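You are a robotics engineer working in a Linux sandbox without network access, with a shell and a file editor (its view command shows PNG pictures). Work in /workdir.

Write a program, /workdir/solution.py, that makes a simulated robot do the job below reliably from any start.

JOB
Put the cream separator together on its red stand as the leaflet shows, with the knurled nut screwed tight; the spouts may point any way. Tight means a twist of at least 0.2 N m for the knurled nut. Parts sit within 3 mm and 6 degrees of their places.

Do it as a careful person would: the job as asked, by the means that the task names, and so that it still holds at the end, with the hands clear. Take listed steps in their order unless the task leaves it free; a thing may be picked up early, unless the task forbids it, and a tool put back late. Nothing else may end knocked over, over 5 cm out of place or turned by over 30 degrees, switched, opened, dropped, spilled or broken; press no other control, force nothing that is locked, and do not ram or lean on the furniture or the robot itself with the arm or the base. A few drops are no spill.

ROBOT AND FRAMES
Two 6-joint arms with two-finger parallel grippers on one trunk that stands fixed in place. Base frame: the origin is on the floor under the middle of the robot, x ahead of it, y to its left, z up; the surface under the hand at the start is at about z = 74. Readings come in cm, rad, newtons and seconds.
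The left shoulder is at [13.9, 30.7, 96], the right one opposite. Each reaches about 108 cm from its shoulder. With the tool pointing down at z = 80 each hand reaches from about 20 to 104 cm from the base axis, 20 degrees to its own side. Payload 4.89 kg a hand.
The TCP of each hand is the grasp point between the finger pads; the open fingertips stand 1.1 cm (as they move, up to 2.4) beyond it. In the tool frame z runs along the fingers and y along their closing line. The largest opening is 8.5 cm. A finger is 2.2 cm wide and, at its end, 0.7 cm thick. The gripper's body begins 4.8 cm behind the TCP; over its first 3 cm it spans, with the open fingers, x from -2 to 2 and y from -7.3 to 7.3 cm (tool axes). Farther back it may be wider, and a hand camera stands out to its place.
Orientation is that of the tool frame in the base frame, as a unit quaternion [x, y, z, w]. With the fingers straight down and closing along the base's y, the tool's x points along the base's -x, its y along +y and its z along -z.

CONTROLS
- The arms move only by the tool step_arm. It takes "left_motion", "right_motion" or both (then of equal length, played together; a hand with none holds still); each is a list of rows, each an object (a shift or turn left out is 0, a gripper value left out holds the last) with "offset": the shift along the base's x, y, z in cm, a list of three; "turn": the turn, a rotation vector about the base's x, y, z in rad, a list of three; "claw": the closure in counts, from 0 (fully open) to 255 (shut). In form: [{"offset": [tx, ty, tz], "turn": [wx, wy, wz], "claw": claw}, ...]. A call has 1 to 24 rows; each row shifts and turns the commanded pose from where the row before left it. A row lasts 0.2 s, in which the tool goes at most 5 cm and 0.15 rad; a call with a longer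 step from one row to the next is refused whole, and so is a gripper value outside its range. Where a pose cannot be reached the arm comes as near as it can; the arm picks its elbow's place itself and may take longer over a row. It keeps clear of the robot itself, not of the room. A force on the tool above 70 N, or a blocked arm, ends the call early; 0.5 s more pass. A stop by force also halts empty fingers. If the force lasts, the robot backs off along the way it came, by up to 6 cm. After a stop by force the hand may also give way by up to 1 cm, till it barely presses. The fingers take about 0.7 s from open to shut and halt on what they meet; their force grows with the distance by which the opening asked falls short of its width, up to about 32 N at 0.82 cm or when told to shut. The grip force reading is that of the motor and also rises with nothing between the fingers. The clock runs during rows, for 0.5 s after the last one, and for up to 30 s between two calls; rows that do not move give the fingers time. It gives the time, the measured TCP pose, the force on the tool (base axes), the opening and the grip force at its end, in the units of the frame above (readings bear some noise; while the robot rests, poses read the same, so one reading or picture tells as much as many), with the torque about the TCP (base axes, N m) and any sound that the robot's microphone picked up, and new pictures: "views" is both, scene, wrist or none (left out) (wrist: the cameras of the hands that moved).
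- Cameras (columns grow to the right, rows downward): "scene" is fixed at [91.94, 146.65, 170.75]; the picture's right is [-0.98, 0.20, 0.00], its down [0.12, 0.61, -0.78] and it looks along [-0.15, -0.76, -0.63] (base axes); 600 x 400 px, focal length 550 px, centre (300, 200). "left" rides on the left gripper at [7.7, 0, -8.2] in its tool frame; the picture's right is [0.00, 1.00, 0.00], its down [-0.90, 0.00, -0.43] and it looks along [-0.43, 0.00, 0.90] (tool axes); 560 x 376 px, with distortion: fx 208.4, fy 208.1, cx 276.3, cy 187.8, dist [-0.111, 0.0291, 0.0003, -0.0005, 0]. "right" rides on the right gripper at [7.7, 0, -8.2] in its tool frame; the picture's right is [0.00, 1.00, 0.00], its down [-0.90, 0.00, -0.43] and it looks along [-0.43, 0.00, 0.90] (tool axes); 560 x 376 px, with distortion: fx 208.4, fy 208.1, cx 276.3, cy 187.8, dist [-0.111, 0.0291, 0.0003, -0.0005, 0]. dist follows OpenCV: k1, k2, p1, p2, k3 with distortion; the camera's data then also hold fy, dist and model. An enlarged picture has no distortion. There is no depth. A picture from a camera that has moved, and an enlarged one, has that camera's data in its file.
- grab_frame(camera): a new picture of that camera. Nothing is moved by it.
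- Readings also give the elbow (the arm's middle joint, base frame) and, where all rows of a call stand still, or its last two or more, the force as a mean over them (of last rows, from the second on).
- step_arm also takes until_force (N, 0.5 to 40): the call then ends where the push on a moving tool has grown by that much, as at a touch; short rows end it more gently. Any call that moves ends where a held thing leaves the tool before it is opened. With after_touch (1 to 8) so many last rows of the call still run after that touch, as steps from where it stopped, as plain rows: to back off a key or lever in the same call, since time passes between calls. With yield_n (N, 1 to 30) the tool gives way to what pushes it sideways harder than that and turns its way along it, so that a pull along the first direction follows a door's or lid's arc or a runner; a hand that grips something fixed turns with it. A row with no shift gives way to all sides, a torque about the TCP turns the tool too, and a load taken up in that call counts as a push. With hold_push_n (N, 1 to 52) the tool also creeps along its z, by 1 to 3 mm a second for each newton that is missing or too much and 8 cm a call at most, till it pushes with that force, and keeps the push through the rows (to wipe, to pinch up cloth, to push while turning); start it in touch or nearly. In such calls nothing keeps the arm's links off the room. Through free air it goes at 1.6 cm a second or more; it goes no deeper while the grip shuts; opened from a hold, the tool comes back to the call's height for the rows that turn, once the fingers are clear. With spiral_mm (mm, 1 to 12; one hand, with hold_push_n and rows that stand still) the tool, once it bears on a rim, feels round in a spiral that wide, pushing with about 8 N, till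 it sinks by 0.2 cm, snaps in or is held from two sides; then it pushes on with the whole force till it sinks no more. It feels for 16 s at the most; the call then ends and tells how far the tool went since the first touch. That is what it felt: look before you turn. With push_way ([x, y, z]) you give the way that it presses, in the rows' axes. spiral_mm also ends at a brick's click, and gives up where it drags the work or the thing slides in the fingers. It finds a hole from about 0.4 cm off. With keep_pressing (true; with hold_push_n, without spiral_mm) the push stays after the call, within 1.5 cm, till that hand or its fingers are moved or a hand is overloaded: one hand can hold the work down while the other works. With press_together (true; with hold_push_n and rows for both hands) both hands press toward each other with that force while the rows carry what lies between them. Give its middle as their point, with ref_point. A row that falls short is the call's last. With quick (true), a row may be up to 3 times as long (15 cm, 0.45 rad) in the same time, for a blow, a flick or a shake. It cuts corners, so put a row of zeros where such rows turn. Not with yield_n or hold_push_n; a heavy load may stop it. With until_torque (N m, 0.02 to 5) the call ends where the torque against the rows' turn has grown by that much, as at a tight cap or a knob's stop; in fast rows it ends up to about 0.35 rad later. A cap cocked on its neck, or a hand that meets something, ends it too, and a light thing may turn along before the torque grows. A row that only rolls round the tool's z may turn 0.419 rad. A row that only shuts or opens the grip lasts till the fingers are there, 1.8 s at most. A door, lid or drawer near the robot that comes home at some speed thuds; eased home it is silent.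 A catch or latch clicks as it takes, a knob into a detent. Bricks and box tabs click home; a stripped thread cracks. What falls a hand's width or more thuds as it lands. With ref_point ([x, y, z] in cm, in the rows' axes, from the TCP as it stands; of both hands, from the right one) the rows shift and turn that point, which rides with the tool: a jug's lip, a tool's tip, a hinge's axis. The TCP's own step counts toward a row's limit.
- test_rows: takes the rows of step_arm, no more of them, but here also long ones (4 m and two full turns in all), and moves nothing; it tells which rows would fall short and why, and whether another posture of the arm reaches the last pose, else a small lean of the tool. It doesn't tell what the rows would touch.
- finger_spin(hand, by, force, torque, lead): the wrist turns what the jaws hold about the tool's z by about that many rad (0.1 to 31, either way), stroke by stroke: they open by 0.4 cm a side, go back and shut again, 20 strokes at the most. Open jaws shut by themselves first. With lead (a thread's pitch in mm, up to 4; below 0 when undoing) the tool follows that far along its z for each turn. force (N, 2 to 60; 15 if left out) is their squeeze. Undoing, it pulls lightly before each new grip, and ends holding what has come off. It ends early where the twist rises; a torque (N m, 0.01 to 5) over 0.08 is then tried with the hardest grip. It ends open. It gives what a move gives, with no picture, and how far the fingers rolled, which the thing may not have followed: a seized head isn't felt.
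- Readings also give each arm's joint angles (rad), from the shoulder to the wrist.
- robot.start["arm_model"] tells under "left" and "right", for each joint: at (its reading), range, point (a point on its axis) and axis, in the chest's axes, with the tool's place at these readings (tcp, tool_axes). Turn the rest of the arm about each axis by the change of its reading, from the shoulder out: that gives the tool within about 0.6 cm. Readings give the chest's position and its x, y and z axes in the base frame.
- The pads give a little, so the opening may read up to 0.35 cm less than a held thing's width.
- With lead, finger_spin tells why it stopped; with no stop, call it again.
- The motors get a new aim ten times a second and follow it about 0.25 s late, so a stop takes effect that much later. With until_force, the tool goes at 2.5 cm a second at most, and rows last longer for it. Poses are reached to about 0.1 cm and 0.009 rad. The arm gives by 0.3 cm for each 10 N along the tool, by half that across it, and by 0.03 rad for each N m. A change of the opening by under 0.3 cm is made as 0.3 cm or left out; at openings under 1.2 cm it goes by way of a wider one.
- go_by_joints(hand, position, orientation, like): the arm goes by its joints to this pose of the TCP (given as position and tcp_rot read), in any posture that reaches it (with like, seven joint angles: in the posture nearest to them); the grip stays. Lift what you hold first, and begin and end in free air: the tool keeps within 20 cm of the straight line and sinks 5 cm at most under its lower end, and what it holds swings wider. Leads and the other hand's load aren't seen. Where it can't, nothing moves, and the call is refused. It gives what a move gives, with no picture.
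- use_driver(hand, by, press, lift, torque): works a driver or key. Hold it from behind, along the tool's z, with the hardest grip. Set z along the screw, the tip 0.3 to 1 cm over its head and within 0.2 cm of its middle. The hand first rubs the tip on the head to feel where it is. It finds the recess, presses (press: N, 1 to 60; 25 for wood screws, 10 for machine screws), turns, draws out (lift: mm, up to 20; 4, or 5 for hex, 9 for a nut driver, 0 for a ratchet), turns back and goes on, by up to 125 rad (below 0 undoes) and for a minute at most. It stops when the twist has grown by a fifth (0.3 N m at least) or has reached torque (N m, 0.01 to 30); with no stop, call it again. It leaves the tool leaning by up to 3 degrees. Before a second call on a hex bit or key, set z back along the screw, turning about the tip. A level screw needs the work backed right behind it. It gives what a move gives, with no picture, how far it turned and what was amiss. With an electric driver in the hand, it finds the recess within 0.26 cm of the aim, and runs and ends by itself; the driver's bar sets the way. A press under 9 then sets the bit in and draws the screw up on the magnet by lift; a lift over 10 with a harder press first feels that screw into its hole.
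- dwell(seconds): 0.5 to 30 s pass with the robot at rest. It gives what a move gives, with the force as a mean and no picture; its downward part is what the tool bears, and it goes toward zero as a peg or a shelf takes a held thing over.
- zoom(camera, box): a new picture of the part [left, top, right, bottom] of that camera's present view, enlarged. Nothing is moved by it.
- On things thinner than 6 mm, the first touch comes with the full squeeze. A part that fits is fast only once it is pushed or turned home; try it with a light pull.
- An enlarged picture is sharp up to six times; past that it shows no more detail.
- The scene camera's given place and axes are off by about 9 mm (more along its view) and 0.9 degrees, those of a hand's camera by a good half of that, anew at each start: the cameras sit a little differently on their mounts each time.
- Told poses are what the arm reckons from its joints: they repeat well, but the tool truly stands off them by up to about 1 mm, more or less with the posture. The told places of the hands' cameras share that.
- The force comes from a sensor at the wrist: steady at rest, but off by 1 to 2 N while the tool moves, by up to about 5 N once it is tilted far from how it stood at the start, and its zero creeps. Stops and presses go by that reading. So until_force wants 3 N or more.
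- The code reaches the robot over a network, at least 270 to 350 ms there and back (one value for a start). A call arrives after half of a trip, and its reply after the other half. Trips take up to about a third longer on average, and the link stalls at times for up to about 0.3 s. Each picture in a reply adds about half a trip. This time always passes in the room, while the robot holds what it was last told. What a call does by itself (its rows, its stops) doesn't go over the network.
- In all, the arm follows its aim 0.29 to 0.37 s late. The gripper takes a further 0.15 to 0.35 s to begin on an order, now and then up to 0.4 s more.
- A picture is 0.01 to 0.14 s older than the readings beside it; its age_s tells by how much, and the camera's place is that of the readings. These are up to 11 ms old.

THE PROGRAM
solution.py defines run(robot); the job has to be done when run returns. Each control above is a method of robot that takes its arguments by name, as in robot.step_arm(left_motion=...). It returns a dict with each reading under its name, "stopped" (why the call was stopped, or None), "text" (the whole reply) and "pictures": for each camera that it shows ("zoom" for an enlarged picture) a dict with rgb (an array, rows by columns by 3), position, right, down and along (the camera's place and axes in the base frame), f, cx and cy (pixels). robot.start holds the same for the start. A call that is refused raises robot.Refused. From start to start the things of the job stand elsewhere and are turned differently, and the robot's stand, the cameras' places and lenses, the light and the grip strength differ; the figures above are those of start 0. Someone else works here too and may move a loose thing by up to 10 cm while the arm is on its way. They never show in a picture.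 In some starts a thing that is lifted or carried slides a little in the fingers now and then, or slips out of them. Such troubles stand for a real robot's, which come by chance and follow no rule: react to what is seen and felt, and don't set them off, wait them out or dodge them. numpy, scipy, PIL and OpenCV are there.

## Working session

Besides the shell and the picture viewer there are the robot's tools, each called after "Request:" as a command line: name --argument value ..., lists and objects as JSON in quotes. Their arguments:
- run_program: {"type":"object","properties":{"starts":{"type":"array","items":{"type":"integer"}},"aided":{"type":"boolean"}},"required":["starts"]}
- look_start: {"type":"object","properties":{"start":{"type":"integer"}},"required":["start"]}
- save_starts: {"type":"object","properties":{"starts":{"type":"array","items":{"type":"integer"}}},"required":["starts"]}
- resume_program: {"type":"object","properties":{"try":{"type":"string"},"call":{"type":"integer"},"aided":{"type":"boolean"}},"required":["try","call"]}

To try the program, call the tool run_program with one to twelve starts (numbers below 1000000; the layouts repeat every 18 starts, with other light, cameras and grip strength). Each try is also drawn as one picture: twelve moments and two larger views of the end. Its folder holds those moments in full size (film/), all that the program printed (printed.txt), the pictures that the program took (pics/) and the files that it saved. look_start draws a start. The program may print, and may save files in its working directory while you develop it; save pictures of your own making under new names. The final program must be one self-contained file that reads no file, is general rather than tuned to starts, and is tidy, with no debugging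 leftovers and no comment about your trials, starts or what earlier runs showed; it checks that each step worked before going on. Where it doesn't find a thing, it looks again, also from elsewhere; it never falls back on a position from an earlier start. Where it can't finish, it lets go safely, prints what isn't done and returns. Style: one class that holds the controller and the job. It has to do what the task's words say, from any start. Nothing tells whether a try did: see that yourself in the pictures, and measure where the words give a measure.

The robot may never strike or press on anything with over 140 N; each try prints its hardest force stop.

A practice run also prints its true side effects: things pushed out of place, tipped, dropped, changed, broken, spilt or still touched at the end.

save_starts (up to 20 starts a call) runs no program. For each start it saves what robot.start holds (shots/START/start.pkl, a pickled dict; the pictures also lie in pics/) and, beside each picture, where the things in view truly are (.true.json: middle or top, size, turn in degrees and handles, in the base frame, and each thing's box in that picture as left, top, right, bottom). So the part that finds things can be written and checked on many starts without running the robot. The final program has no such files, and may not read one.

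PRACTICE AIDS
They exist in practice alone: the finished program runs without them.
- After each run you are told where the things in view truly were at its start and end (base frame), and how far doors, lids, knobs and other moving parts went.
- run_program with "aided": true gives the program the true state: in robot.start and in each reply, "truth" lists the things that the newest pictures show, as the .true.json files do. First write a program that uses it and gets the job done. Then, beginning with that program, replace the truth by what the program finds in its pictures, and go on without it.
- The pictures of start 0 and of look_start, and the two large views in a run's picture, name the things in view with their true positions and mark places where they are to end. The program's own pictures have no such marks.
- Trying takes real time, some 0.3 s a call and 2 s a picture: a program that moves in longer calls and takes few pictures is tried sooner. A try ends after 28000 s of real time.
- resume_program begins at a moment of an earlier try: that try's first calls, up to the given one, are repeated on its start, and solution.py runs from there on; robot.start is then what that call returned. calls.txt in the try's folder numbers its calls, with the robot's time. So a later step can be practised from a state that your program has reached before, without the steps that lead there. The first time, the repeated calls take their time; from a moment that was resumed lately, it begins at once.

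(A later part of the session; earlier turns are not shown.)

```bash
cd /workdir; cat src/c_motion.py
```

```text
    # ------------------------------------------------------------------ the arms and what is in their way

    def shoulder(self, hand):
        return np.add(self.robot.start['arm_model'][hand]['point'][0], self.robot.start['chest position'])

    def arm(self, tools, hand, gap):
        """For tool frames: balls round the arm (the fingers' first), their radii, the slack in
        reach (below 0: out of reach) and the yaw that the joints' turns add up to."""
        base = self.shoulder(hand)
        side = np.sign(base[1])
        along = tools[:, :3, 2]
        head = tools[:, :3, 3] - 24.2 * along
        distance = norm(head[:, :2] - base[:2])
        heading = (np.arctan2(head[:, 1] - base[1], head[:, 0] - base[0]) +
                   side * np.arcsin(np.minimum(13.4 / distance, 1)))
        out, left = circle(1, 0, heading), circle(1, 0, heading + np.pi / 2)
        inward, link = -side * left, unit(np.cross(along, left))
        wrist = head - 10 * link
        forward, upward = ((wrist - base) * out).sum(1), wrist[:, 2] - base[2]
        span = np.hypot(forward, upward)
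        rise = np.arctan2(upward, forward) + np.arccos(np.clip((span ** 2 + 269.6) / (85 * span), -1, 1))
        elbow = base + 42.5 * (np.cos(rise)[:, None] * out + np.sin(rise)[:, None] * UP)
        roll = np.arctan2((np.cross(link, tools[:, :3, 0]) * along).sum(1), -(link * tools[:, :3, 0]).sum(1))
        slack = np.min([80.6 - span, forward - np.interp(upward, (0, 10), (20, 12)), 20 * (2.95 - np.abs(roll)),
                        40 * (.9 - np.abs((along * left).sum(1)))], 0)
        half, tip = gap / 2, fingertip(gap)
        own = [(0, way * y, z, r) for way in (1, -1) for y, z, r in (
            (half + .4, tip - 1.1, 1.2), (half + .7, tip - 3.3, 1.5), (half + 1.3, tip - 6.2, 2.2), (4.2, -8, 2.5))]
        own += [(0, 0, -10, 4), (8.2, 0, -9.3, 2.4), (-4.2, 0, -10.3, 2.8)]
        own += [(0, 0, z, 4.3) for z in (-14.5, -19, -23, -26)]
        own = np.array(own)
        joint = wrist - 12.7 * inward
        links = [(wrist + 5 * link, 4.3), (wrist - link, 4.3), (wrist - 6 * inward, 4.3),
                 (joint - 2 * inward, 4.2), (joint + 2 * inward, 4.2), (elbow, 6.2), (elbow + 13.8 * inward, 6.5)]
        links += [(joint + share * (elbow - joint), 4.2) for share in np.arange(.12, .9, .125)]
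        links += [(base + 13.8 * inward + share * (elbow - base), 5.8) for share in (.25, .5, .75)]
        balls = np.concatenate([carry(tools, own[:, :3]), np.stack([ball for ball, _ in links], 1)], 1)
        return balls, np.r_[own[:, 3], [radius for _, radius in links]], slack, heading + roll

    def poses_of(self, tools, hand):
        upright = tools[:, :3, :3] @ DOWN
        lean = swing(upright[:, :, 2])
        twist = spin(-lean) @ upright
        yaw = np.arctan2(twist[:, 1, 0], twist[:, 0, 0])
        lean = np.einsum('nij,nj->ni', spin(-yaw[:, None] * UP), lean)
        yaw += 2 * np.pi * np.round((self.arm(tools, hand, 0)[3] - yaw) / (2 * np.pi))
        return np.c_[tools[:, :3, 3], yaw, lean[:, :2]]

    def posts(self, near):
        """Upright cylinders (x, y, radius, top, may the fingers touch it) round all that stands about."""
        posts = [(70, 0, 999, self.table, bool(near))]
        posts += [(*post, any(norm(thing.pose[:2, 3] - post[:2]) < 2 for thing in near)) for post in self.holders]
        for thing in self.stack + self.waiting:
            x, y, foot = thing.pose[:3, 3]
            touch = any(thing is other for other in near)
            outline = np.array(PARTS[thing.kind]['outline'])
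            radius, height = extent(thing.kind)
            posts.append((x, y, radius, foot + outline[outline[:, 0] > .6 * radius, 1].max(), touch))
            posts.append((x, y, outline[outline[:, 0] <= .6 * radius, 0].max(initial=0) * .7, foot + height, touch))
            if 'pipe' in PARTS[thing.kind]:
                height, length = PARTS[thing.kind]['pipe']
                posts += [(x, y, .75, z + .9, False)
                          for x, y, z in carry(thing.pose, circle(np.linspace(6.4, length - .5, 4), height, 0))]
        if self.leaflet is None:
            posts.append((110, 0, 82, self.table + LEAFLET[2], False))
        else:
            beside = frame(self.stack[0].pose[:3, 3], self.leaflet[:3, :3])
            crank = [(x, 7.5, 0) for x in range(-2, 10, 2)] + [(8, 9.5, 0), (8, 11.5, 0)]
            posts += [(x, y, 1.4, self.table + 10.5, False) for x, y, _ in carry(beside, np.array(crank))]
            posts.append((*beside[:2, 3], 8.5, self.table + 1.5, False))
        return np.array(posts, float)

    @staticmethod
    def hull(kind):
        """Points round a part, in its frame."""
        radius, height = extent(kind)
        angles = np.arange(16) * np.pi / 8
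        points = [circle(radius, 0, angles), circle(radius, height, angles), np.zeros((1, 3))]
        if 'pipe' in PARTS[kind]:
            height, length = PARTS[kind]['pipe']
            points.append(circle(np.linspace(7, length + .5, 4), height - .7, 0))
        return np.vstack(points)

    def clearance(self, tools, hand, gap, load=None, near=()):
        """For each tool frame, the room round arm and load points; below 0 also when out of reach.

        Fingers and load may touch the things in near.
        """
        balls, radii, slack, _ = self.arm(tools, hand, gap)
        touching = np.arange(len(radii)) < 9
        if load is not None:
            balls = np.concatenate([balls, load], 1)
            radii, touching = np.r_[radii, np.zeros(load.shape[1])], np.r_[touching, np.ones(load.shape[1], bool)]
        posts = self.posts(near)
        beside = np.hypot(balls[..., :1] - posts[:, 0], balls[..., 1:2] - posts[:, 1]) - posts[:, 2]
        above = balls[..., 2:] - posts[:, 3]
        room = np.where((beside > 0) & (above > 0), np.hypot(beside, above), np.maximum(beside, above))
        room = np.where(touching[:, None] & (posts[:, 4] > 0), 99, room).min(2)
        if self.leaflet is not None:
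            half, back, high = LEAFLET
            x, y, z = np.moveaxis(carry(np.linalg.inv(self.leaflet), balls), -1, 0)
            front, top = (z * back - y * high) / np.hypot(back, high), z - high
            at_edge = (y < back) & ((y - back) * back + top * high > 0)
            across = np.where(at_edge, np.hypot(y - back, top), np.maximum(np.maximum(front, top), y - 38))
            past = np.abs(x) - half
            room = np.minimum(room, np.where((across > 0) & (past > 0), np.hypot(across, past),
                                             np.maximum(across, past)) - .5)
        other = self.helper if hand == self.hand else self.hand
        others, sizes, _, _ = self.arm(self.tool(other)[None], other, self.gap(other))
        squares = np.square(balls).sum(-1)[..., None] + np.square(others[0]).sum(-1) - 2 * balls @ others[0].T
        room = np.minimum(room, (np.sqrt(np.abs(squares)) - sizes).min(2))
        for goal in self.unreached:
            slack[norm(carry(tools, np.eye(3) * -12) - carry(goal, np.eye(3) * -12)).max(1) < 3] = -1
        return np.where(slack < 0, slack - 9, (room - radii).min(1))

    @staticmethod
    def between(corners, pace):
        """Poses along straight stretches between these, at most this share of a full row apart."""
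        poses = [corners[0][None]]
        for start, end in zip(corners, corners[1:]):
            step = end - start
            rows = max(norm(step[:3]) / 4.8, (abs(step[3]) + norm(step[4:])) / .146)
            poses.append(np.linspace(start, end, int(np.ceil(rows / pace - 1e-6)) + 1)[1:])
        return np.vstack(poses)

    def route(self, goal, hand, gap):
        """The corners of a short and clear way from where a hand is to a tool frame."""
        start, end = self.poses_of(np.stack([self.tool(hand), goal]), hand)
        load = carry(self.held.grip, self.hull(self.held.kind)) if self.held and hand == self.hand else None

        def room(poses):
            tools = tool_frames(poses)
            return self.clearance(tools, hand, gap, None if load is None else carry(tools, load))

        def lack(way):
            """How much room is wanting along a way; less is asked near ends that have little."""
            poses = self.between(way, .4)
            wanted = [free + .3 * norm(poses[:, :3] - pose[:3]) - .1 for free, pose in zip(ends, (start, end))]
            return np.maximum(np.minimum(3, np.minimum(*wanted)) - room(poses), 0)[1:]

        ends = np.maximum(room(np.stack([start, end])), 0)
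        if not lack([start, end]).any():
            return [start, end]
        aside = unit(np.cross(UP, end[:3] - start[:3]))
        levels = [min(start[2], end[2]) + 3] + [max(start[2], end[2]) + more for more in (0, 4, 9, 15, 22, 30)]
        ways = []
        for level, draw, bend in itertools.product(levels, (0, 7, 16), (0, 10, -10, 22, -22)):
            first, last = start.copy(), end.copy()
            for corner in (first, last):
                home = self.shoulder(hand)[:2] - corner[:2]
                corner[:2] += unit(home) * np.clip(norm(home) - 70, 0, draw)
                corner[2] = max(corner[2], level)
            ways.append(np.array([start, first, (first + last) / 2 + np.r_[bend * aside, 0, 0, 0], last, end]))
        ways.sort(key=lambda way: len(self.between(way, .25)) + .5 * way[:, 2].max())
        best, least = None, np.inf
        for count in range(len(ways) + 900):
            way = ways[count] if count < len(ways) else best + np.outer(
                np.eye(5)[self.random.integers(1, 4)],
                self.random.normal(size=6) * (5, 5, 5, .3, .1, .1) * self.random.choice([.3, 1, 2]))
            cost = norm(lack(way))
            if cost < least:
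                best, least = way, cost
            if least < (.3 if count > len(ways) else 1e-6):
                break
        if lack(best).max() > 2:
            raise RuntimeError('there is no clear way for the %s hand' % hand)
        return best

    # ------------------------------------------------------------------ moving

    def play(self, rows, hand=None, **options):
        """Plays rows, in as many calls as it takes. Returns why it was stopped, if it was."""
        for first in range(0, len(rows), 24):
            self.state = self.robot.step_arm(**{(hand or self.hand) + '_motion': rows[first:first + 24]}, **options)
            if self.state['stopped']:
                break
        return self.state['stopped']

    @staticmethod
    def counts(gap):
        return int(np.clip(round(255 * (1 - gap / 8.5)), 0, 255))

    def rows_along(self, corners, pace=1.):
        tools = tool_frames(self.between(corners, pace))
        turns = tools[1:, :3, :3] @ np.swapaxes(tools[:-1, :3, :3], 1, 2)
        return [{'offset': offset.tolist(), 'turn': Rotation.from_matrix(turn).as_rotvec().tolist()}
                for offset, turn in zip(np.diff(tools[:, :3, 3], axis=0), turns)]

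    def rows_to(self, goal, hand=None, pace=1.):
        hand = hand or self.hand
        return self.rows_along(self.poses_of(np.stack([self.tool(hand), goal]), hand), pace)

    @staticmethod
    def rows_by(shift, step):
        count = max(1, int(np.ceil(norm(shift) / step)))
        return [{'offset': (np.asarray(shift) / count).tolist()} for _ in range(count)]

    def travel(self, goal, hand=None, gap=None):
        """Goes through free air to a tool frame, setting empty fingers to this opening on the way."""
        hand = hand or self.hand
        for _ in range(3):
            rows = self.rows_along(self.route(goal, hand, max(gap or 0, self.gap(hand))), .7 if self.held else 1.)
            if gap is not None:
                rows = [{**(rows or [{}])[0], 'claw': self.counts(gap)}] + rows[1:] + [{}] * (4 - len(rows))
            stopped = self.play(rows, hand)
            self.check_hold()
            miss = np.linalg.inv(goal) @ self.tool(hand)
            if norm(miss[:3, 3]) < .5 and np.trace(miss[:3, :3]) > 2.998:
                return
            if stopped:
                self.play(self.rows_by(3 * UP, 1.5), hand)
        self.unreached.append(goal)
        raise RuntimeError('the %s hand did not get where it should' % hand)

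    def check_hold(self):
        """Raises when the part that should be in the fingers is gone."""
        if self.held and self.gap() < .4 * PARTS[self.held.kind]['grip'][3]:
            thing, self.held = self.held, None
            place = (self.tool() @ thing.grip)[:3, 3]
            back = (thing.pose[:3, 3] - place) * (1, 1, 0)
            self.lost_at[thing.kind] = place + unit(back) * min(norm(back) / 2, 5)
            raise RuntimeError('the %s slipped from the fingers' % thing.kind)

    def strain(self, room):
        """The cost of having only so much room."""
        return np.where(room < .3, 999 - room, 2 * np.square(np.maximum(3.5 - room, 0)))

    def aim_at(self, point, distance):
        """Takes the camera to where it sees a point from about this far, clear of the shut fingers."""
        home = point[:2] - self.shoulder(self.hand)[:2]
        turns, tilts, factors = np.array(list(itertools.product((0, .6, -.6, 1.3, -1.3), np.arange(5) * .2,
                                                                (1, 1.25, 1.6)))).T
        poses = np.c_[np.tile(point, (len(turns), 1)), np.arctan2(home[1], home[0]) + turns, 0 * tilts, -tilts]
        tools = tool_frames(poses) @ frame(np.outer(factors * distance, (.23, 0, -1)) - (5.8, 0, 0))
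        costs = np.abs(turns) + 5 * tilts + 4 * factors + self.strain(self.clearance(tools, self.hand, 0))
        self.travel(tools[np.argmin(costs)], gap=0)

    def look_at(self, point, distance=34.):
        """A wide and an enlarged view of the table round a point."""
        self.aim_at(point, distance)
        rows, columns = self.robot.start['pictures'][self.hand]['rgb'].shape[:2]
        return [self.wide_view(), self.zoom([.2 * columns, .08 * rows, .8 * columns, .68 * rows])]

    # ------------------------------------------------------------------ grips

    @staticmethod
    def grips(radius, low, high, width, tilts, flare=0.):
        """Tool frames in a part's frame that pinch it, tilted about the closing line; and those tilts."""
        pad = np.array(list(itertools.product(np.linspace(-1.1, 1.1, 12), [0],
                                              fingertip(width) - np.linspace(0, 2.4, 13))))
        found = []
        for tilt, side in itertools.product(tilts, (1, -1) if radius else (1,)):
            axes = spin([0, -tilt, 0]) @ DOWN
            x, _, z = (pad @ axes.T).T
            middle = x[z <= z.min() + high - low].mean()
            wall = frame([0, side * radius, low], spin([-side * flare, 0, 0]))
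            found.append((wall @ frame([-middle, 0, -z.min()], axes), tilt))
        return [np.array(column) for column in zip(*found)]

    @staticmethod
    def pinch_of(kind, grips):
        """For tool frames in a part's frame: frames in the middle of the pinch, with y along the closing line."""
        radius, low, high, _, _ = PARTS[kind]['grip']
        across = unit(grips[:, :3, 1] * (1, 1, 0))
        side = np.sign((across * grips[:, :3, 3]).sum(1, keepdims=True))
        return frame(radius * side * across + UP * (low + high) / 2) @ turned(np.arctan2(-across[:, 0], across[:, 1]))

    def seat_of(self, kind):
        """The frame of the place where the next part belongs."""
        guide = next(thing for thing in self.stack if thing.kind == PARTS[kind]['onto'])
        height = PARTS[kind]['seat'] + DISC_PITCH * sum(thing.kind == kind for thing in self.stack)
        place = carry(guide.pose, UP[None] * extent(guide.kind)[1] * .8)[0, :2]
        if extent(kind)[0] > 5:     # the wide parts have play, which must not add up
            place = (place + self.stack[0].pose[:2, 3]) / 2
        return frame([*place, self.table + height])

    def over_stand(self, pose):
        return norm(pose[:2, 3] - self.stack[0].pose[:2, 3]) < 4

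    def top_at(self, pose):
        """How high the stack or the holder at a part's place reaches."""
        tops = [top for x, y, _, top in self.holders if np.hypot(x - pose[0, 3], y - pose[1, 3]) < 2]
        if self.over_stand(pose):
            tops += [thing.pose[2, 3] + extent(thing.kind)[1] for thing in self.stack]
        return max(tops + [pose[2, 3] + .5])

    def clear_of(self, pose):
        """The shift that lifts a part from this place, clear of what it sits on."""
        return UP * (self.top_at(pose) + 2.5 - pose[2, 3])

    def rise_over(self, kind, pose):
        """The shift that lifts the fingers from their grip on a part, to look at it from clear above."""
        top = max(extent(kind)[1], self.top_at(pose) - pose[2, 3] if self.over_stand(pose) else 0)
        return UP * (top - PARTS[kind]['grip'][1] + (5.5 if 'disc' in kind else 4))

    def at_rest(self, kind, pose):
        """Whether a part stands upright and as high as it does while it waits for its turn."""
        return abs(pose[2, 3] - self.table - PARTS[kind]['rest']) < .3 and pose[2, 2] > np.cos(.08)

    def ways_to_take(self, thing):
        """Tool frames in a waiting part's frame, by tilt and by turn; their tilts; and the room they have."""
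        kind, pose = thing.kind, thing.pose
        radius, low, high, width, opening = PARTS[kind]['grip']
        flare = PARTS[kind].get('flare', 0)
        if pose[2, 2] < .6:
            tilts = (-.6, -.8, -1, -1.2, .6, .8, 1, 1.2)
        elif kind == 'rubber ring':
            tilts = (-.8, .8)
        else:
            tilts = (0, -.2, -.4, -.6, -.8, .2, .4) + ((-.95, .6, .8) if radius else ())
        grips, tilts = self.grips(radius, low, high, width, tilts, flare)
        level = np.arctan2(pose[2, 1], pose[2, 0]) if pose[2, 2] < np.cos(.05) else 0
        tools = pose @ (turned(TURNS + level)[None] @ grips[:, None]).reshape(-1, 4, 4)
        if not self.at_rest(kind, pose):
            tips = carry(tools, np.array([(side, 0, fingertip(width)) for side in (1.1, -1.1)]))[..., 2].min(1)
            tools[:, 2, 3] += np.maximum(lowest(kind, pose) + .05 - tips, 0)
        near = [thing] + (self.stack if self.over_stand(pose) else [])
        room = np.minimum(self.clearance(tools, self.hand, opening, near=near),
                          self.clearance(frame(self.rise_over(kind, pose)) @ tools, self.hand, opening))
        room[np.abs(np.abs(tools[:, 2, 1]) - flare) > .08] = -9
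        return np.linalg.inv(pose) @ tools, tilts, room.reshape(len(tilts), -1)

    def plan_grip(self, thing):
        """The tool frame, in the part's frame, that suits both taking it and setting it down at its goal."""
        kind, hand, near = thing.kind, self.hand, self.stack + [thing]
        radius, _, _, width, opening = PARTS[kind]['grip']
        grips, tilts, room = self.ways_to_take(thing)
        takes, gives, over = thing.pose @ grips, thing.goal @ grips, frame(self.clear_of(thing.goal))
        load = np.tile(carry(over @ thing.goal, self.hull(kind)[:33]), (len(gives), 1, 1))
        take_costs = self.strain(room)
        give_costs = self.strain(np.minimum(self.clearance(gives, hand, opening, near=near),
                                            self.clearance(over @ gives, hand, width, load, near))).reshape(room.shape)
        if kind == 'rubber ring' and self.at_rest(kind, thing.pose):
            rest = min((holder[:2] for holder in self.holders), key=lambda place: norm(thing.pose[:2, 3] - place))
            walls = (thing.pose @ self.pinch_of(kind, grips))[:, :2, 3]
            take_costs += 12 * np.square((walls - rest) @ thing.pose[:2, 1]).reshape(room.shape)
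        take_yaws, give_yaws = (self.poses_of(tools, hand)[:, 3].reshape(room.shape) for tools in (takes, gives))
        now = self.poses_of(self.tool()[None], hand)[0, 3]
        leaning = np.where(tilts > 0, 30, 14) * np.abs(tilts) + (0 if radius else 30) * (tilts != 0)
        take_costs += 1.5 * np.abs(take_yaws - now) + leaning[:, None]
        total = take_costs + (give_costs[:, None] + 2 * np.abs(give_yaws[:, None] - take_yaws[..., None])).min(2)
        if total.min() > 900:
            raise RuntimeError('the %s is out of reach' % kind)
        return grips[np.argmin(total + self.random.uniform(0, .5, room.shape))]

    def plan_seating(self, turns):
        """The tool frame that holds the part upright at its goal, turned by the best of these angles."""
        thing = self.held
        now = self.tool() @ thing.grip
        parts = frame(thing.goal[:3, 3]) @ turned(turns) @ frame([0, 0, 0], spin(-swing(now[:3, 2])) @ now[:3, :3])
        tools = parts @ np.linalg.inv(thing.grip)
        room = np.minimum(*(self.clearance(lift @ tools, self.hand, PARTS[thing.kind]['grip'][4],
                                           carry(lift @ parts, self.hull(thing.kind)), self.stack + [thing])
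                            for lift in (np.eye(4), frame(self.clear_of(thing.goal)))))
        yaws = self.poses_of(np.concatenate([self.tool()[None], tools]), self.hand)[:, 3]
        return tools[np.argmin(self.strain(room) + 2 * np.abs(yaws[1:] - yaws[0]))]
```

```bash
cd /workdir; cat src/d_job.py
```

```text
    # ------------------------------------------------------------------ getting to know the table

    def survey(self):
        """Finds the stand, the leaflet and the parts, and measures how the hand camera sits."""
        start = [self.view_of(picture, camera) for camera, picture in self.robot.start['pictures'].items()]
        foot, _ = self.spot_stand(start)
        self.hand, self.helper = sorted(('left', 'right'), key=lambda hand: norm(self.shoulder(hand) - foot))
        self.park(self.helper)
        out = unit((foot - self.shoulder(self.hand)) * (1, 1, 0))
        views = []
        for ahead, aside in ((-14, 0), (10, 0), (0, 25), (0, -25), (-35, 0)):
            views += self.look_at(foot + ahead * out + aside * np.cross(UP, out))
            place, redness = self.spot_stand(views[::2])
            if len(views) >= 4 and redness > .8:
                break
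        else:
            raise RuntimeError('the red stand is nowhere to be seen')
        self.stack = [SimpleNamespace(kind='stand', pose=frame(place))]
        self.find_leaflet(start + views[::2])
        views += self.look_at(carry(self.leaflet, np.array([[-30., -14, 0]]))[0])
        self.measure_stand()
        for point in ((36, -24, 0), (36, 0, 0)):
            views += self.look_at(carry(self.leaflet, np.array([point], float))[0])
        self.find_leaflet(views[::2])
        self.recognise(views)
        for point in ((-38, 4, 0), (45, 12, 0), (0, -32, 0), (-35, -30, 0), (50, -30, 0)):
            if self.missing():
                views += self.look_at(carry(self.leaflet, np.array([point], float))[0])
                self.recognise(views[-6:])
        self.holders = [(*thing.pose[:2, 3], PARTS[thing.kind]['holder'][0], self.table + PARTS[thing.kind]['holder'][1])
                        for thing in self.waiting if 'holder' in PARTS[thing.kind]]

    def park(self, hand):
        """Takes a hand out of the way, to its own side."""
        shoulder = self.shoulder(hand)
        self.travel(frame(shoulder + (42, 7 * np.sign(shoulder[1]), 19), DOWN), hand)

    def measure_stand(self):
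        """Looks at the stand from near and far and from several sides, to calibrate the camera on it."""
        views = []
        for attempt in range(2):
            stand = self.stack[0].pose
            out = unit(stand[:2, 3] - self.shoulder(self.hand)[:2])
            heading = np.arctan2(out[1], out[0])
            for height, turn, aside in ((33, .4, 12), (19, 1.4, 0), (14.5, 0, 0), (19, -1.4, 0)):
                yaw = heading + turn + .3 * attempt
                point = stand[:3, 3] + circle(aside, height, yaw + np.pi / 2)
                self.travel(tool_frames(np.r_[point, yaw, 0, 0]), gap=8.5)
                views.append(self.close_view('stand', stand))
            if self.calibrate(views):
                return
            self.mount_error, self.table = np.zeros(6), TABLE
            self.stack[0].pose = frame(self.spot_stand(views + self.look_at(stand[:3, 3]))[0])
        raise RuntimeError('the stand could not be measured')

    def search(self, kind):
        """The nearest waiting part of a kind. If one is missing, looks where it was lost, then everywhere."""
        around = np.r_[self.lost_at.get(kind, self.stack[0].pose[:3, 3])[:2], self.table]
        places = [(36, -24, 0), (36, 2, 0), (5, -28, 0), (-28, -22, 0), (-35, 0, 0)]
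        views = []
        for point in (around, around + (-5, 6, 0), around + (-5, -6, 0), *carry(self.leaflet, np.array(places, float))):
            if kind in self.missing():
                views += self.look_at(point, 22 if len(views) < 6 else 27)
                self.recognise(views[-4:], fallen=True)
            if kind in self.missing() and len(views) == 6:
                self.spot_fallen(kind, around, views[1::2])
        known = [thing for thing in self.waiting if thing.kind == kind]
        if not known:
            raise LookupError('the %s is nowhere to be seen' % kind)
        return min(known, key=lambda thing: norm(thing.pose[:2, 3] - self.stack[0].pose[:2, 3]) -
                   99 * (not self.at_rest(kind, thing.pose)))

    # ------------------------------------------------------------------ taking a part

    def forget(self, thing):
        self.waiting = [other for other in self.waiting if other is not thing]

    def locate(self, thing, views, spread):
        """Measures a waiting part anew and tells how far from its known place it is."""
        kind, before = thing.kind, thing.pose
        pose, quality = self.fit(kind, before, views, (spread, spread, .03, 0, 0, 0))
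        if quality < .6 or not self.at_rest(kind, before):
            askew, better = self.fit(kind, before, views, (spread, spread, .4, .12, .12, 0), tries=9000)
            if better > max(quality + .05, .55):
                pose, quality = askew, better
        if quality < .4 or not self.over_stand(before) and self.tint_match(kind, pose, views) < .05:
            self.forget(thing)
            if not self.empty_places:
                self.lost_at[kind] = before[:3, 3]
            self.empty_places.append(before[:3, 3])
            raise RuntimeError('the %s is not where it was' % kind)
        thing.pose = pose
        return norm(pose[:3, 3] - before[:3, 3]) + 8 * norm(pose[:3, 2] - before[:3, 2])

    def take(self, thing):
        """Looks at a waiting part from just above, pinches it and lifts it clear."""
        kind = thing.kind
        width, opening = PARTS[kind]['grip'][3:]
        for _ in range(3):
            if 'pipe' in PARTS[kind]:
                self.bring_near(thing)
            grip, rise = self.plan_grip(thing), self.rise_over(kind, thing.pose)
            self.travel(frame(rise) @ thing.pose @ grip, gap=opening)
            if self.locate(thing, [self.close_view(kind, thing.pose)], .5) < 1:
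                break
        pose = thing.pose
        goal = pose @ grip
        self.play(self.rows_to(frame(rise) @ goal, pace=.5))
        if self.play(self.rows_by(goal[:3, 3] - self.tool()[:3, 3], 1.5), until_force=8):
            if self.tool()[2, 3] > goal[2, 3] + .25:
                self.play(self.rows_by(rise, 3))
                raise RuntimeError('the fingers met something over the %s' % kind)
        back = np.linalg.inv(self.tool())
        pinch = pose @ self.pinch_of(kind, grip[None])[0]
        self.play([{'claw': 255}])
        if not .5 * width - .1 < self.gap() < width + .45:
            self.release(opening, rise)
            raise RuntimeError('the fingers did not close on the %s' % kind)
        self.forget(thing)
        thing.grip, thing.pinch, self.held = back @ pose, back @ pinch, thing
        self.play(self.rows_by(self.clear_of(pose), 1.5))
        self.check_hold()

    def release(self, opening, shift, hand=None):
        if (hand or self.hand) == self.hand:
            self.held = None
        self.play([{'claw': self.counts(opening)}, {}] + self.rows_by(shift, 2.5), hand)

    # ------------------------------------------------------------------ a spout that stands too far off

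    def bring_near(self, spout):
        """Looks at a spout, and moves it by its pipe for as long as the fingers can't get at its wall."""
        for _ in range(5):
            views = self.look_at(spout.pose[:3, 3] + 3 * UP, 22)
            self.locate(spout, views, 1)
            spout.pose = self.with_heading(spout.kind, spout.pose, views)
            if self.over_stand(spout.pose) or self.ways_to_take(spout)[2].max() > 1:
                return
            pinch, room = self.pipe_pinch(spout, spout.pose)
            if room > 1.2:
                self.drag(spout, pinch)
            else:
                self.swing_pipe(spout)

    def room_without(self, thing, tools, gap, **options):
        """The room at tool frames, were this waiting part not there."""
        waiting = self.waiting
        self.forget(thing)
        room = self.clearance(tools, self.hand, gap, **options)
        self.waiting = waiting
        return room

    def pipe_pinch(self, spout, pose):
        """The roomiest tool frame that pinches the end of a spout's pipe at this place, and its room."""
        height, length = PARTS[spout.kind]['pipe']
        angles = np.array(list(itertools.product(np.arange(-1.1, 1.11, .07), np.arange(-.3, .91, .07), (0, np.pi))))
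        tools = pose @ frame([length - 1.4, 0, height], Rotation.from_euler('XYZ', angles).as_matrix() @ DOWN)
        tools = tools @ frame([0, 0, -1.1])
        room = np.minimum(self.room_without(spout, tools, 4.5), self.room_without(spout, tools @ frame([0, 0, -4]), 4.5))
        return tools[np.argmax(room)], room.max()

    def drag(self, spout, pinch):
        """Pulls a spout by its pipe over the table, to where its wall can be pinched."""
        start = spout.pose
        shifts = circle(np.array([6., 8, 10, 12, 14])[:, None], 0, TURNS).reshape(-1, 3)
        costs = 0
        for share in (.4, .7, 1):
            moves = frame(share * shifts)
            room = self.room_without(spout, moves @ pinch, 4.5, near=[spout],
                                     load=carry(moves @ start, self.hull(spout.kind)))
            costs = np.maximum(costs, self.strain(room))
        for index in np.flatnonzero(costs < 900):
            spout.pose = frame(shifts[index]) @ start
            costs[index] += 2 * np.square(max(4 - self.ways_to_take(spout)[2].max(), 0))
        spout.pose, shift = start, shifts[np.argmin(costs)]
        if costs.min() > 900:
            raise RuntimeError('there is no room to pull the %s nearer' % spout.kind)
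        back = -4 * pinch[:3, 2]
        self.travel(frame(back) @ pinch, gap=4.5)
        self.play(self.rows_by(-back, 1), until_force=8)
        self.play([{'claw': 255}])
        if self.gap() > .6:
            before = self.tool()[:3, 3]
            self.play(self.rows_by(shift, 1), until_force=15)
            spout.pose = frame((self.tool()[:3, 3] - before) * (1, 1, 0)) @ start
        self.release(4.5, back)

    def swing_pipe(self, spout):
        """Turns a spout's pipe into reach by pushing it with the tap plug, and puts the plug back."""
        height, length = PARTS[spout.kind]['pipe']

        def swung(angle):
            """A spout that is pushed at its pipe turns about a point behind its middle."""
            return spout.pose @ frame([-3, 0, 0]) @ turned(angle) @ frame([3, 0, 0])

        angle = max((.4, .6, .8, 1, 1.3, -.4, -.6, -.8, -1, -1.3),
                    key=lambda angle: self.pipe_pinch(spout, swung(angle))[1] - .5 * abs(angle))
        points = carry(swung(np.linspace(-.21 * np.sign(angle), angle - .12 * np.sign(angle), 5)),
                       np.array([[length - 1.8, 0, height]]))[:, 0]
        plug = self.search('tap plug')
        plug.goal = plug.pose
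        self.take(plug)
        plug.goal = plug.pose
        way = self.plan_sweep(spout, [points[0] + 3.2 * UP, *points, points[-1] + 3.2 * UP])
        if way is not None:
            self.travel(way[0])
            if not self.play(self.rows_along(self.poses_of(way[:-1], self.hand), .15), until_force=9):
                spout.pose = swung(angle)
            self.play(self.rows_by(3.2 * UP, 1.5))
        self.seat()
        self.waiting.append(plug)
        if way is None:
            raise LookupError('the %s is out of reach' % spout.kind)

    def plan_sweep(self, spout, points):
        """Tool frames that lead the held plug's lower end through these points, if there is room."""
        leans = np.array(list(itertools.product(np.arange(-.72, .73, .04), np.arange(-.72, .73, .04), [0])))
        leans = leans[norm(leans) < .7]
        best, least = None, 900
        for turn in TURNS[::4]:
            tools = [frame(point, spin(leans)) @ turned(turn) @ frame(-.9 * UP) @ np.linalg.inv(self.held.grip)
                     for point in points]
            costs = [self.strain(self.room_without(spout, choices, 1.8)) for choices in tools]
            changes = 300 * np.square(leans[:, None] - leans).sum(-1)
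            for index in range(len(points) - 2, -1, -1):
                costs[index] += (changes + costs[index + 1]).min(1)
            picks = [np.argmin(costs[0])]
            for cost in costs[1:]:
                picks.append(np.argmin(changes[picks[-1]] + cost))
            if costs[0].min() < least:
                best, least = np.array([choices[pick] for choices, pick in zip(tools, picks)]), costs[0].min()
        return best

    # ------------------------------------------------------------------ fitting a part

    def bodies(self):
        return [(thing.kind, thing.pose) for thing in self.stack]

    def measure_held(self):
        """Measures how the part sits in the fingers and, where it shows, the part that is to guide it."""
        thing, tool = self.held, self.tool()
        pose = tool @ thing.grip
        view = self.close_view(thing.kind, pose)
        sag = 0 if PARTS[thing.kind]['grip'][0] == 0 else .04 if thing.kind == 'rubber ring' else .08
        spread = np.array((.25, .06 + 1.5 * sag, .1 + sag, .015 + sag, .05, .02))
        pinch = tool @ thing.pinch
        pose, quality = self.fit(thing.kind, pose, [view], spread, pinch)
        if quality < .5:
            pose, quality = max((pose, quality), self.fit(thing.kind, tool @ thing.grip, [view, self.wide_view()],
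                                                          3 * spread, pinch, tries=9000), key=lambda fit: fit[1])
        self.check_hold()
        if quality > .3:
            thing.grip = np.linalg.inv(tool) @ pose

    def lower(self, distance, force, slow=1.3):
        """Lowers the hand, the last stretch slowly, till it meets this force. Tells whether it did."""
        slow = min(distance, slow)
        rows = self.rows_by(-UP * (distance - slow), 1.5) + self.rows_by(-UP * slow, max(.14, slow / 18))
        stopped = self.play(rows, until_force=force)
        self.check_hold()
        return bool(stopped)

    def height_left(self):
        """How high the held part is over its goal."""
        return (self.tool() @ self.held.grip)[2, 3] - self.held.goal[2, 3]

    def hover(self, height):
        """Brings the held part exactly over its goal, this high."""
        for _ in range(4):
            miss = (self.held.goal - self.tool() @ self.held.grip)[:3, 3] + height * UP
            if norm(miss * (1, 1, .2)) > .04:
                self.play(self.rows_by(miss, 1))
        self.check_hold()

    def enter_tube(self):
        """Lines the held plug's foot up with the tank's tube, both seen in one picture, and pushes it in."""
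        plug = self.held
        self.hover(6.3)
        view = self.close_view('tube', plug.goal)
        foot, quality = self.fit('plug foot', self.tool() @ plug.grip, [view], (.12, .12, 0, 0, 0, 0))
        if quality > .25:
            plug.grip = np.linalg.inv(self.tool()) @ foot
        tube, quality = self.fit('tube', plug.goal, [view], (.2, .2, 0, 0, 0, 0), others=[(plug.kind, foot)])
        if quality > .4:
            plug.goal = tube
        self.hover(2.2)
        self.lower(self.height_left() + .5, 12, 2.7)
        if self.height_left() > 1.4:
            self.play([{}] * 4, hold_push_n=12, spiral_mm=3, push_way=[0, 0, -1])
        self.measure_held()
        return self.height_left() < 1.45

    def set_down(self):
        """Lowers the held part from over its goal. Tells whether it gets there."""
        kind, seat = self.held.kind, self.held.goal
        if kind == 'tap plug' and self.over_stand(seat):
            return self.enter_tube()
        short = self.release_height(kind, seat)
        touched = self.lower(self.height_left() - short + (0 if short else .5), 5)
        return not touched or self.height_left() < max(short + SLACK, 1.1 if kind == 'knurled nut' else .5)

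    def release_height(self, kind, seat):
        """How high over its seat a part is let go, where the hand can't follow it all the way down."""
        if kind == 'skimming disc':
            stem = self.stack[1].pose[2, 3] + extent('bowl bottom')[1]
            return max(.45, stem - 4.5 - (self.tool()[2, 3] - (self.tool() @ self.held.grip)[2, 3]) - seat[2, 3])
        return PARTS[kind].get('drop', 0)

    def seat(self):
        """Carries the held part over its goal, lowers it there and lets go."""
        thing = self.held
        kind, seat, over = thing.kind, thing.goal, self.clear_of(thing.goal)
        self.travel(frame(over) @ self.plan_seating(TURNS))
        for nudge in ((0, 0), (0, 0), (.12, 0), (-.06, .1), (-.06, -.1), (.2, .15), (-.2, .15), (0, -.25)):
            self.measure_held()
            goal = frame(over + (*nudge, 0)) @ self.plan_seating(np.zeros(1))
            for _ in range(2):
                if norm((self.tool() @ thing.grip - goal @ thing.grip)[:2, 2:] @ [[0, 5], [1, 1]]).max() > .04:
                    self.play(self.rows_to(goal, pace=.4))
            if self.set_down():
                break
            self.play(self.rows_by(over - UP * self.height_left(), 2))
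            self.check_hold()
        else:
            raise RuntimeError('the %s does not go down onto its seat' % kind)
        thing.pose = self.tool() @ thing.grip @ frame(-UP * self.release_height(kind, seat))
        top = max(self.top_at(seat), thing.pose[2, 3] + extent(kind)[1])
        self.release(PARTS[kind]['grip'][4], UP * max(5, top + 5.4 - self.tool()[2, 3]))

    def inspect(self, thing, lifted=0.):
        """Measures a part on the stand and tells whether it sits in its place, or so much higher."""
        kind, others = thing.kind, self.bodies()[1:2]
        expected = frame(self.seat_of(kind)[:3, 3] + UP * lifted, spin(-swing(thing.pose[:3, 2])) @ thing.pose[:3, :3])
        for again in (True,) if kind == 'rubber ring' else (False, True):
            if again:
                self.aim_at(expected[:3, 3] + UP * extent(kind)[1], 13)
            view = self.close_view(kind, expected)
            thing.pose, quality = self.fit(kind, expected, [view], (.12, .12, .15, .02, .02, 0), others=others)
            if again and quality < .6:
                pose, better = self.fit(kind, expected @ frame(UP), [view], (.5, .5, 1.5, .12, .12, 0),
                                        others=others, tries=9000)
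                if better > quality + .1:
                    thing.pose, quality = pose, better
            miss = thing.pose[:3, 3] - expected[:3, 3]
            if (quality > (.35 if again else .6) and max(norm(miss[:2]), abs(miss[2])) < SLACK and
                    thing.pose[2, 2] > np.cos(.07) and (kind != 'rubber ring' or self.shows_rubber(view, expected))):
                return True
        return False

    def shows_rubber(self, view, pose):
        """Whether the ring's red shows all round this place, whose steel has edges much like the ring's."""
        points = carry(pose, circle(*TINTS['rubber ring'][:2], np.arange(36) * np.pi / 18))
        redness = self.colours(view, points, self.bodies()[1:2])[:, 0]
        return np.sum(redness > .5) > .85 * np.isfinite(redness).sum()

    def add(self, kind):
        """Fits the next part, trying again when it has been moved, is lost or sits badly."""
        thing = None
        for _ in range(7):
            try:
                if self.held is None:
                    if not any(thing is other for other in self.waiting):
                        thing = self.search(kind)
                    thing.goal = self.seat_of(kind)
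                    self.take(thing)
                self.seat()
                if kind == 'tap plug':
                    self.press_home(thing)
                if kind == 'tap plug' or self.inspect(thing, .85 if kind == 'knurled nut' else 0):
                    self.stack.append(thing)
                    self.empty_places.clear()
                    return
                self.waiting.append(thing)
            except RuntimeError as trouble:
                print('Trying again:', trouble)
        raise LookupError('the %s could not be fitted' % kind)

    def press_home(self, plug):
        """Presses the plug home with the shut fingertips, after setting it upright if it leans.

        It is never lifted again, for it would take the tank along.
        """
        seat, height = self.seat_of(plug.kind), extent(plug.kind)[1]
        for attempt in range(4):
            top = carry(plug.pose, height * UP[None])[0]
            over = frame(top + 5 * UP) @ turned(TURNS) @ frame(np.zeros(3), DOWN)
            yaws = self.poses_of(np.concatenate([self.tool()[None], over]), self.hand)[:, 3]
            room = self.clearance(frame(-5 * UP) @ over, self.hand, 4)
            over = over[np.argmin(self.strain(room) + np.abs(yaws[1:] - yaws[0]))]
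            lean = (seat[:3, 3] - top) * (1, 1, 0)
            if attempt and norm(lean) > .25:
                self.travel(over, gap=4)
                self.play(self.rows_by(-4.7 * UP, 1), until_force=8)
                self.play([{'claw': 255}])
                self.play(self.rows_by(lean, .1))
                self.release(4, 5 * UP)
                over = frame(lean) @ over
            self.travel(over, gap=0)
            self.lower(5 - fingertip(0) + top[2] - seat[2, 3] - height + 1.8, 38, 4)
            self.play(self.rows_by(5 * UP, 1.5))
            if self.inspect(plug):
                return
        raise LookupError('the plug does not sit upright in the tank')

    # ------------------------------------------------------------------ the nut

    def hold_hood(self, turning):
        """The other hand takes the hood from the side and presses it down, so that the bowl can't turn."""
        hood = frame(next(thing for thing in self.stack if thing.kind == 'bowl hood').pose[:3, 3])
        grips, tilts = self.grips(0, 1, 3.7, 7.2, (1, 1.1, 1.15, 1.2, 1.25, 1.3, 1.35))
        tools = (hood @ turned(np.arange(72) * np.pi / 36)[None] @ grips[:, None]).reshape(-1, 4, 4)
        back = frame([0, 0, -7])
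        room = np.minimum(self.clearance(tools, self.helper, 8.5, near=self.stack),
                          self.clearance(tools @ back, self.helper, 8.5, near=self.stack))
        balls, radii, _, _ = self.arm(tools, self.helper, 7.2)
        sweep, sizes, _, _ = self.arm(turning, self.hand, 4.2)
        apart = norm(balls[:, :15, None, None] - sweep[:, :11]) - radii[:15, None, None] - sizes[:11]
        costs = self.strain(room) + 25 * (apart.min((1, 3)) < .9).mean(1) + 3 * np.repeat(tilts, 72)
        if costs.min() > 900:
            raise LookupError('the other hand can not reach the hood')
        goal = tools[np.argmin(costs)]
        self.travel(goal @ back, self.helper, 8.5)
        if self.play(self.rows_by(goal[:3, 3] - self.tool(self.helper)[:3, 3], 1), self.helper, until_force=10):
            if norm(goal[:3, 3] - self.tool(self.helper)[:3, 3]) > 1:
                raise RuntimeError('the other hand met something on its way to the hood')
        self.play([{'claw': 255}], self.helper)
        if abs(self.gap(self.helper) - 7.1) > .5:
            raise RuntimeError('the other hand did not close on the hood')
        self.play(self.rows_by(-.8 * UP, .2), self.helper)

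    def roll_rows(self, angle, step):
        count = max(1, int(np.ceil(abs(angle) / step)))
        return [{'turn': (self.tool()[:3, 2] * angle / count).tolist()} for _ in range(count)]

    def screw_down(self, nut, tools):
        """Turns the nut stroke by stroke till it takes the twist asked for. Tells whether it does."""
        poses = self.poses_of(tools, self.hand)
        order = np.argsort(poses[:, 3])
        free = np.r_[False, self.clearance(tools[order], self.hand, 4.2, near=self.stack + [nut]) > .8, False]
        first, last = max(np.flatnonzero(np.diff(free)).reshape(-1, 2), key=np.ptp, default=(0, 0))
        if last - first < 4:
            raise RuntimeError('there is no room to turn the nut')
        begin, stroke = tools[order[last - 1]], poses[order[last - 1], 3] - poses[order[first], 3]
        self.travel(frame(5 * UP) @ begin, gap=4.4)
        self.play(self.rows_by(begin[:3, 3] + .1 * UP - self.tool()[:3, 3], 1.5), until_force=8)
        snug = False
        for count in range(int(80 / stroke) + 2):
            idle = self.state[self.hand + '_torque'][2]
            self.play([{'claw': 255}])
            if abs(self.gap() - 2.95) > .4:
                raise RuntimeError('the fingers did not close on the nut')
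            if count == 0:
                self.play(self.rows_by(-.2 * UP, .1))
            if snug and self.twist_home(min(stroke, 1.8), idle):
                return True
            yaw = self.poses_of(self.tool()[None], self.hand)[0, 3]
            snug = bool(self.play(self.roll_rows(yaw - poses[order[first], 3], .3), until_torque=.15))
            yaw = self.poses_of(self.tool()[None], self.hand)[0, 3]
            self.play([{'claw': self.counts(4.2)}] + self.roll_rows(yaw - poses[order[last - 1], 3], .41))
        return False

    def twist_home(self, angle, idle):
        """Turns on in small steps, by this angle at most, till the wrist at rest bears the twist asked for."""
        for _ in range(int(angle / .12)):
            self.play(self.roll_rows(.12, .06))
            if self.state[self.hand + '_torque'][2] - idle > TIGHT:
                return True
        return False

    def tighten(self):
        """Screws the nut tight while the other hand keeps the bowl from turning."""
        nut = self.stack.pop()
        grip = self.grips(0, .35, 1.2, 2.95, (0,))[0][0]
        turning = self.seat_of(nut.kind) @ turned(np.arange(48) * np.pi / 24) @ grip
        for _ in range(3):
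            tight = False
            try:
                self.hold_hood(turning)
                tight = self.screw_down(nut, turning)
            except RuntimeError as trouble:
                print('Trying again:', trouble)
            self.release(5, 6 * UP)
            if norm(self.tool(self.helper)[:2, 3] - nut.pose[:2, 3]) < 8:
                self.release(8.5, -8 * self.tool(self.helper)[:3, 2], self.helper)
            if self.inspect(nut) and tight:
                self.stack.append(nut)
                self.park(self.helper)
                return
        raise LookupError('the nut could not be screwed tight')

    # ------------------------------------------------------------------ the job

    def stand_back(self):
        """Puts down what is still held, where it was taken, and takes both hands clear."""
        if self.held:
            self.held.goal = self.held.pose
            with suppress(RuntimeError, self.robot.Refused):
                self.seat()
        with suppress(RuntimeError, self.robot.Refused):
            if self.held:
                self.lower(self.tool()[2, 3] - self.table, 5)
                self.release(PARTS[self.held.kind]['grip'][4], 10 * UP)
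        for hand in (self.hand, self.helper):
            with suppress(RuntimeError, self.robot.Refused):
                self.park(hand)

    def run(self):
        try:
            self.survey()
            for kind in ORDER:
                self.add(kind)
                if kind == 'knurled nut':
                    self.tighten()
            print('The separator is put together.')
        except (LookupError, RuntimeError, self.robot.Refused) as trouble:
            print('Not finished: %s. Not fitted: %s.' % (trouble, ', '.join(ORDER[max(len(self.stack) - 1, 0):])))
        self.stand_back()


def run(robot):
    Assembler(robot).run()
```

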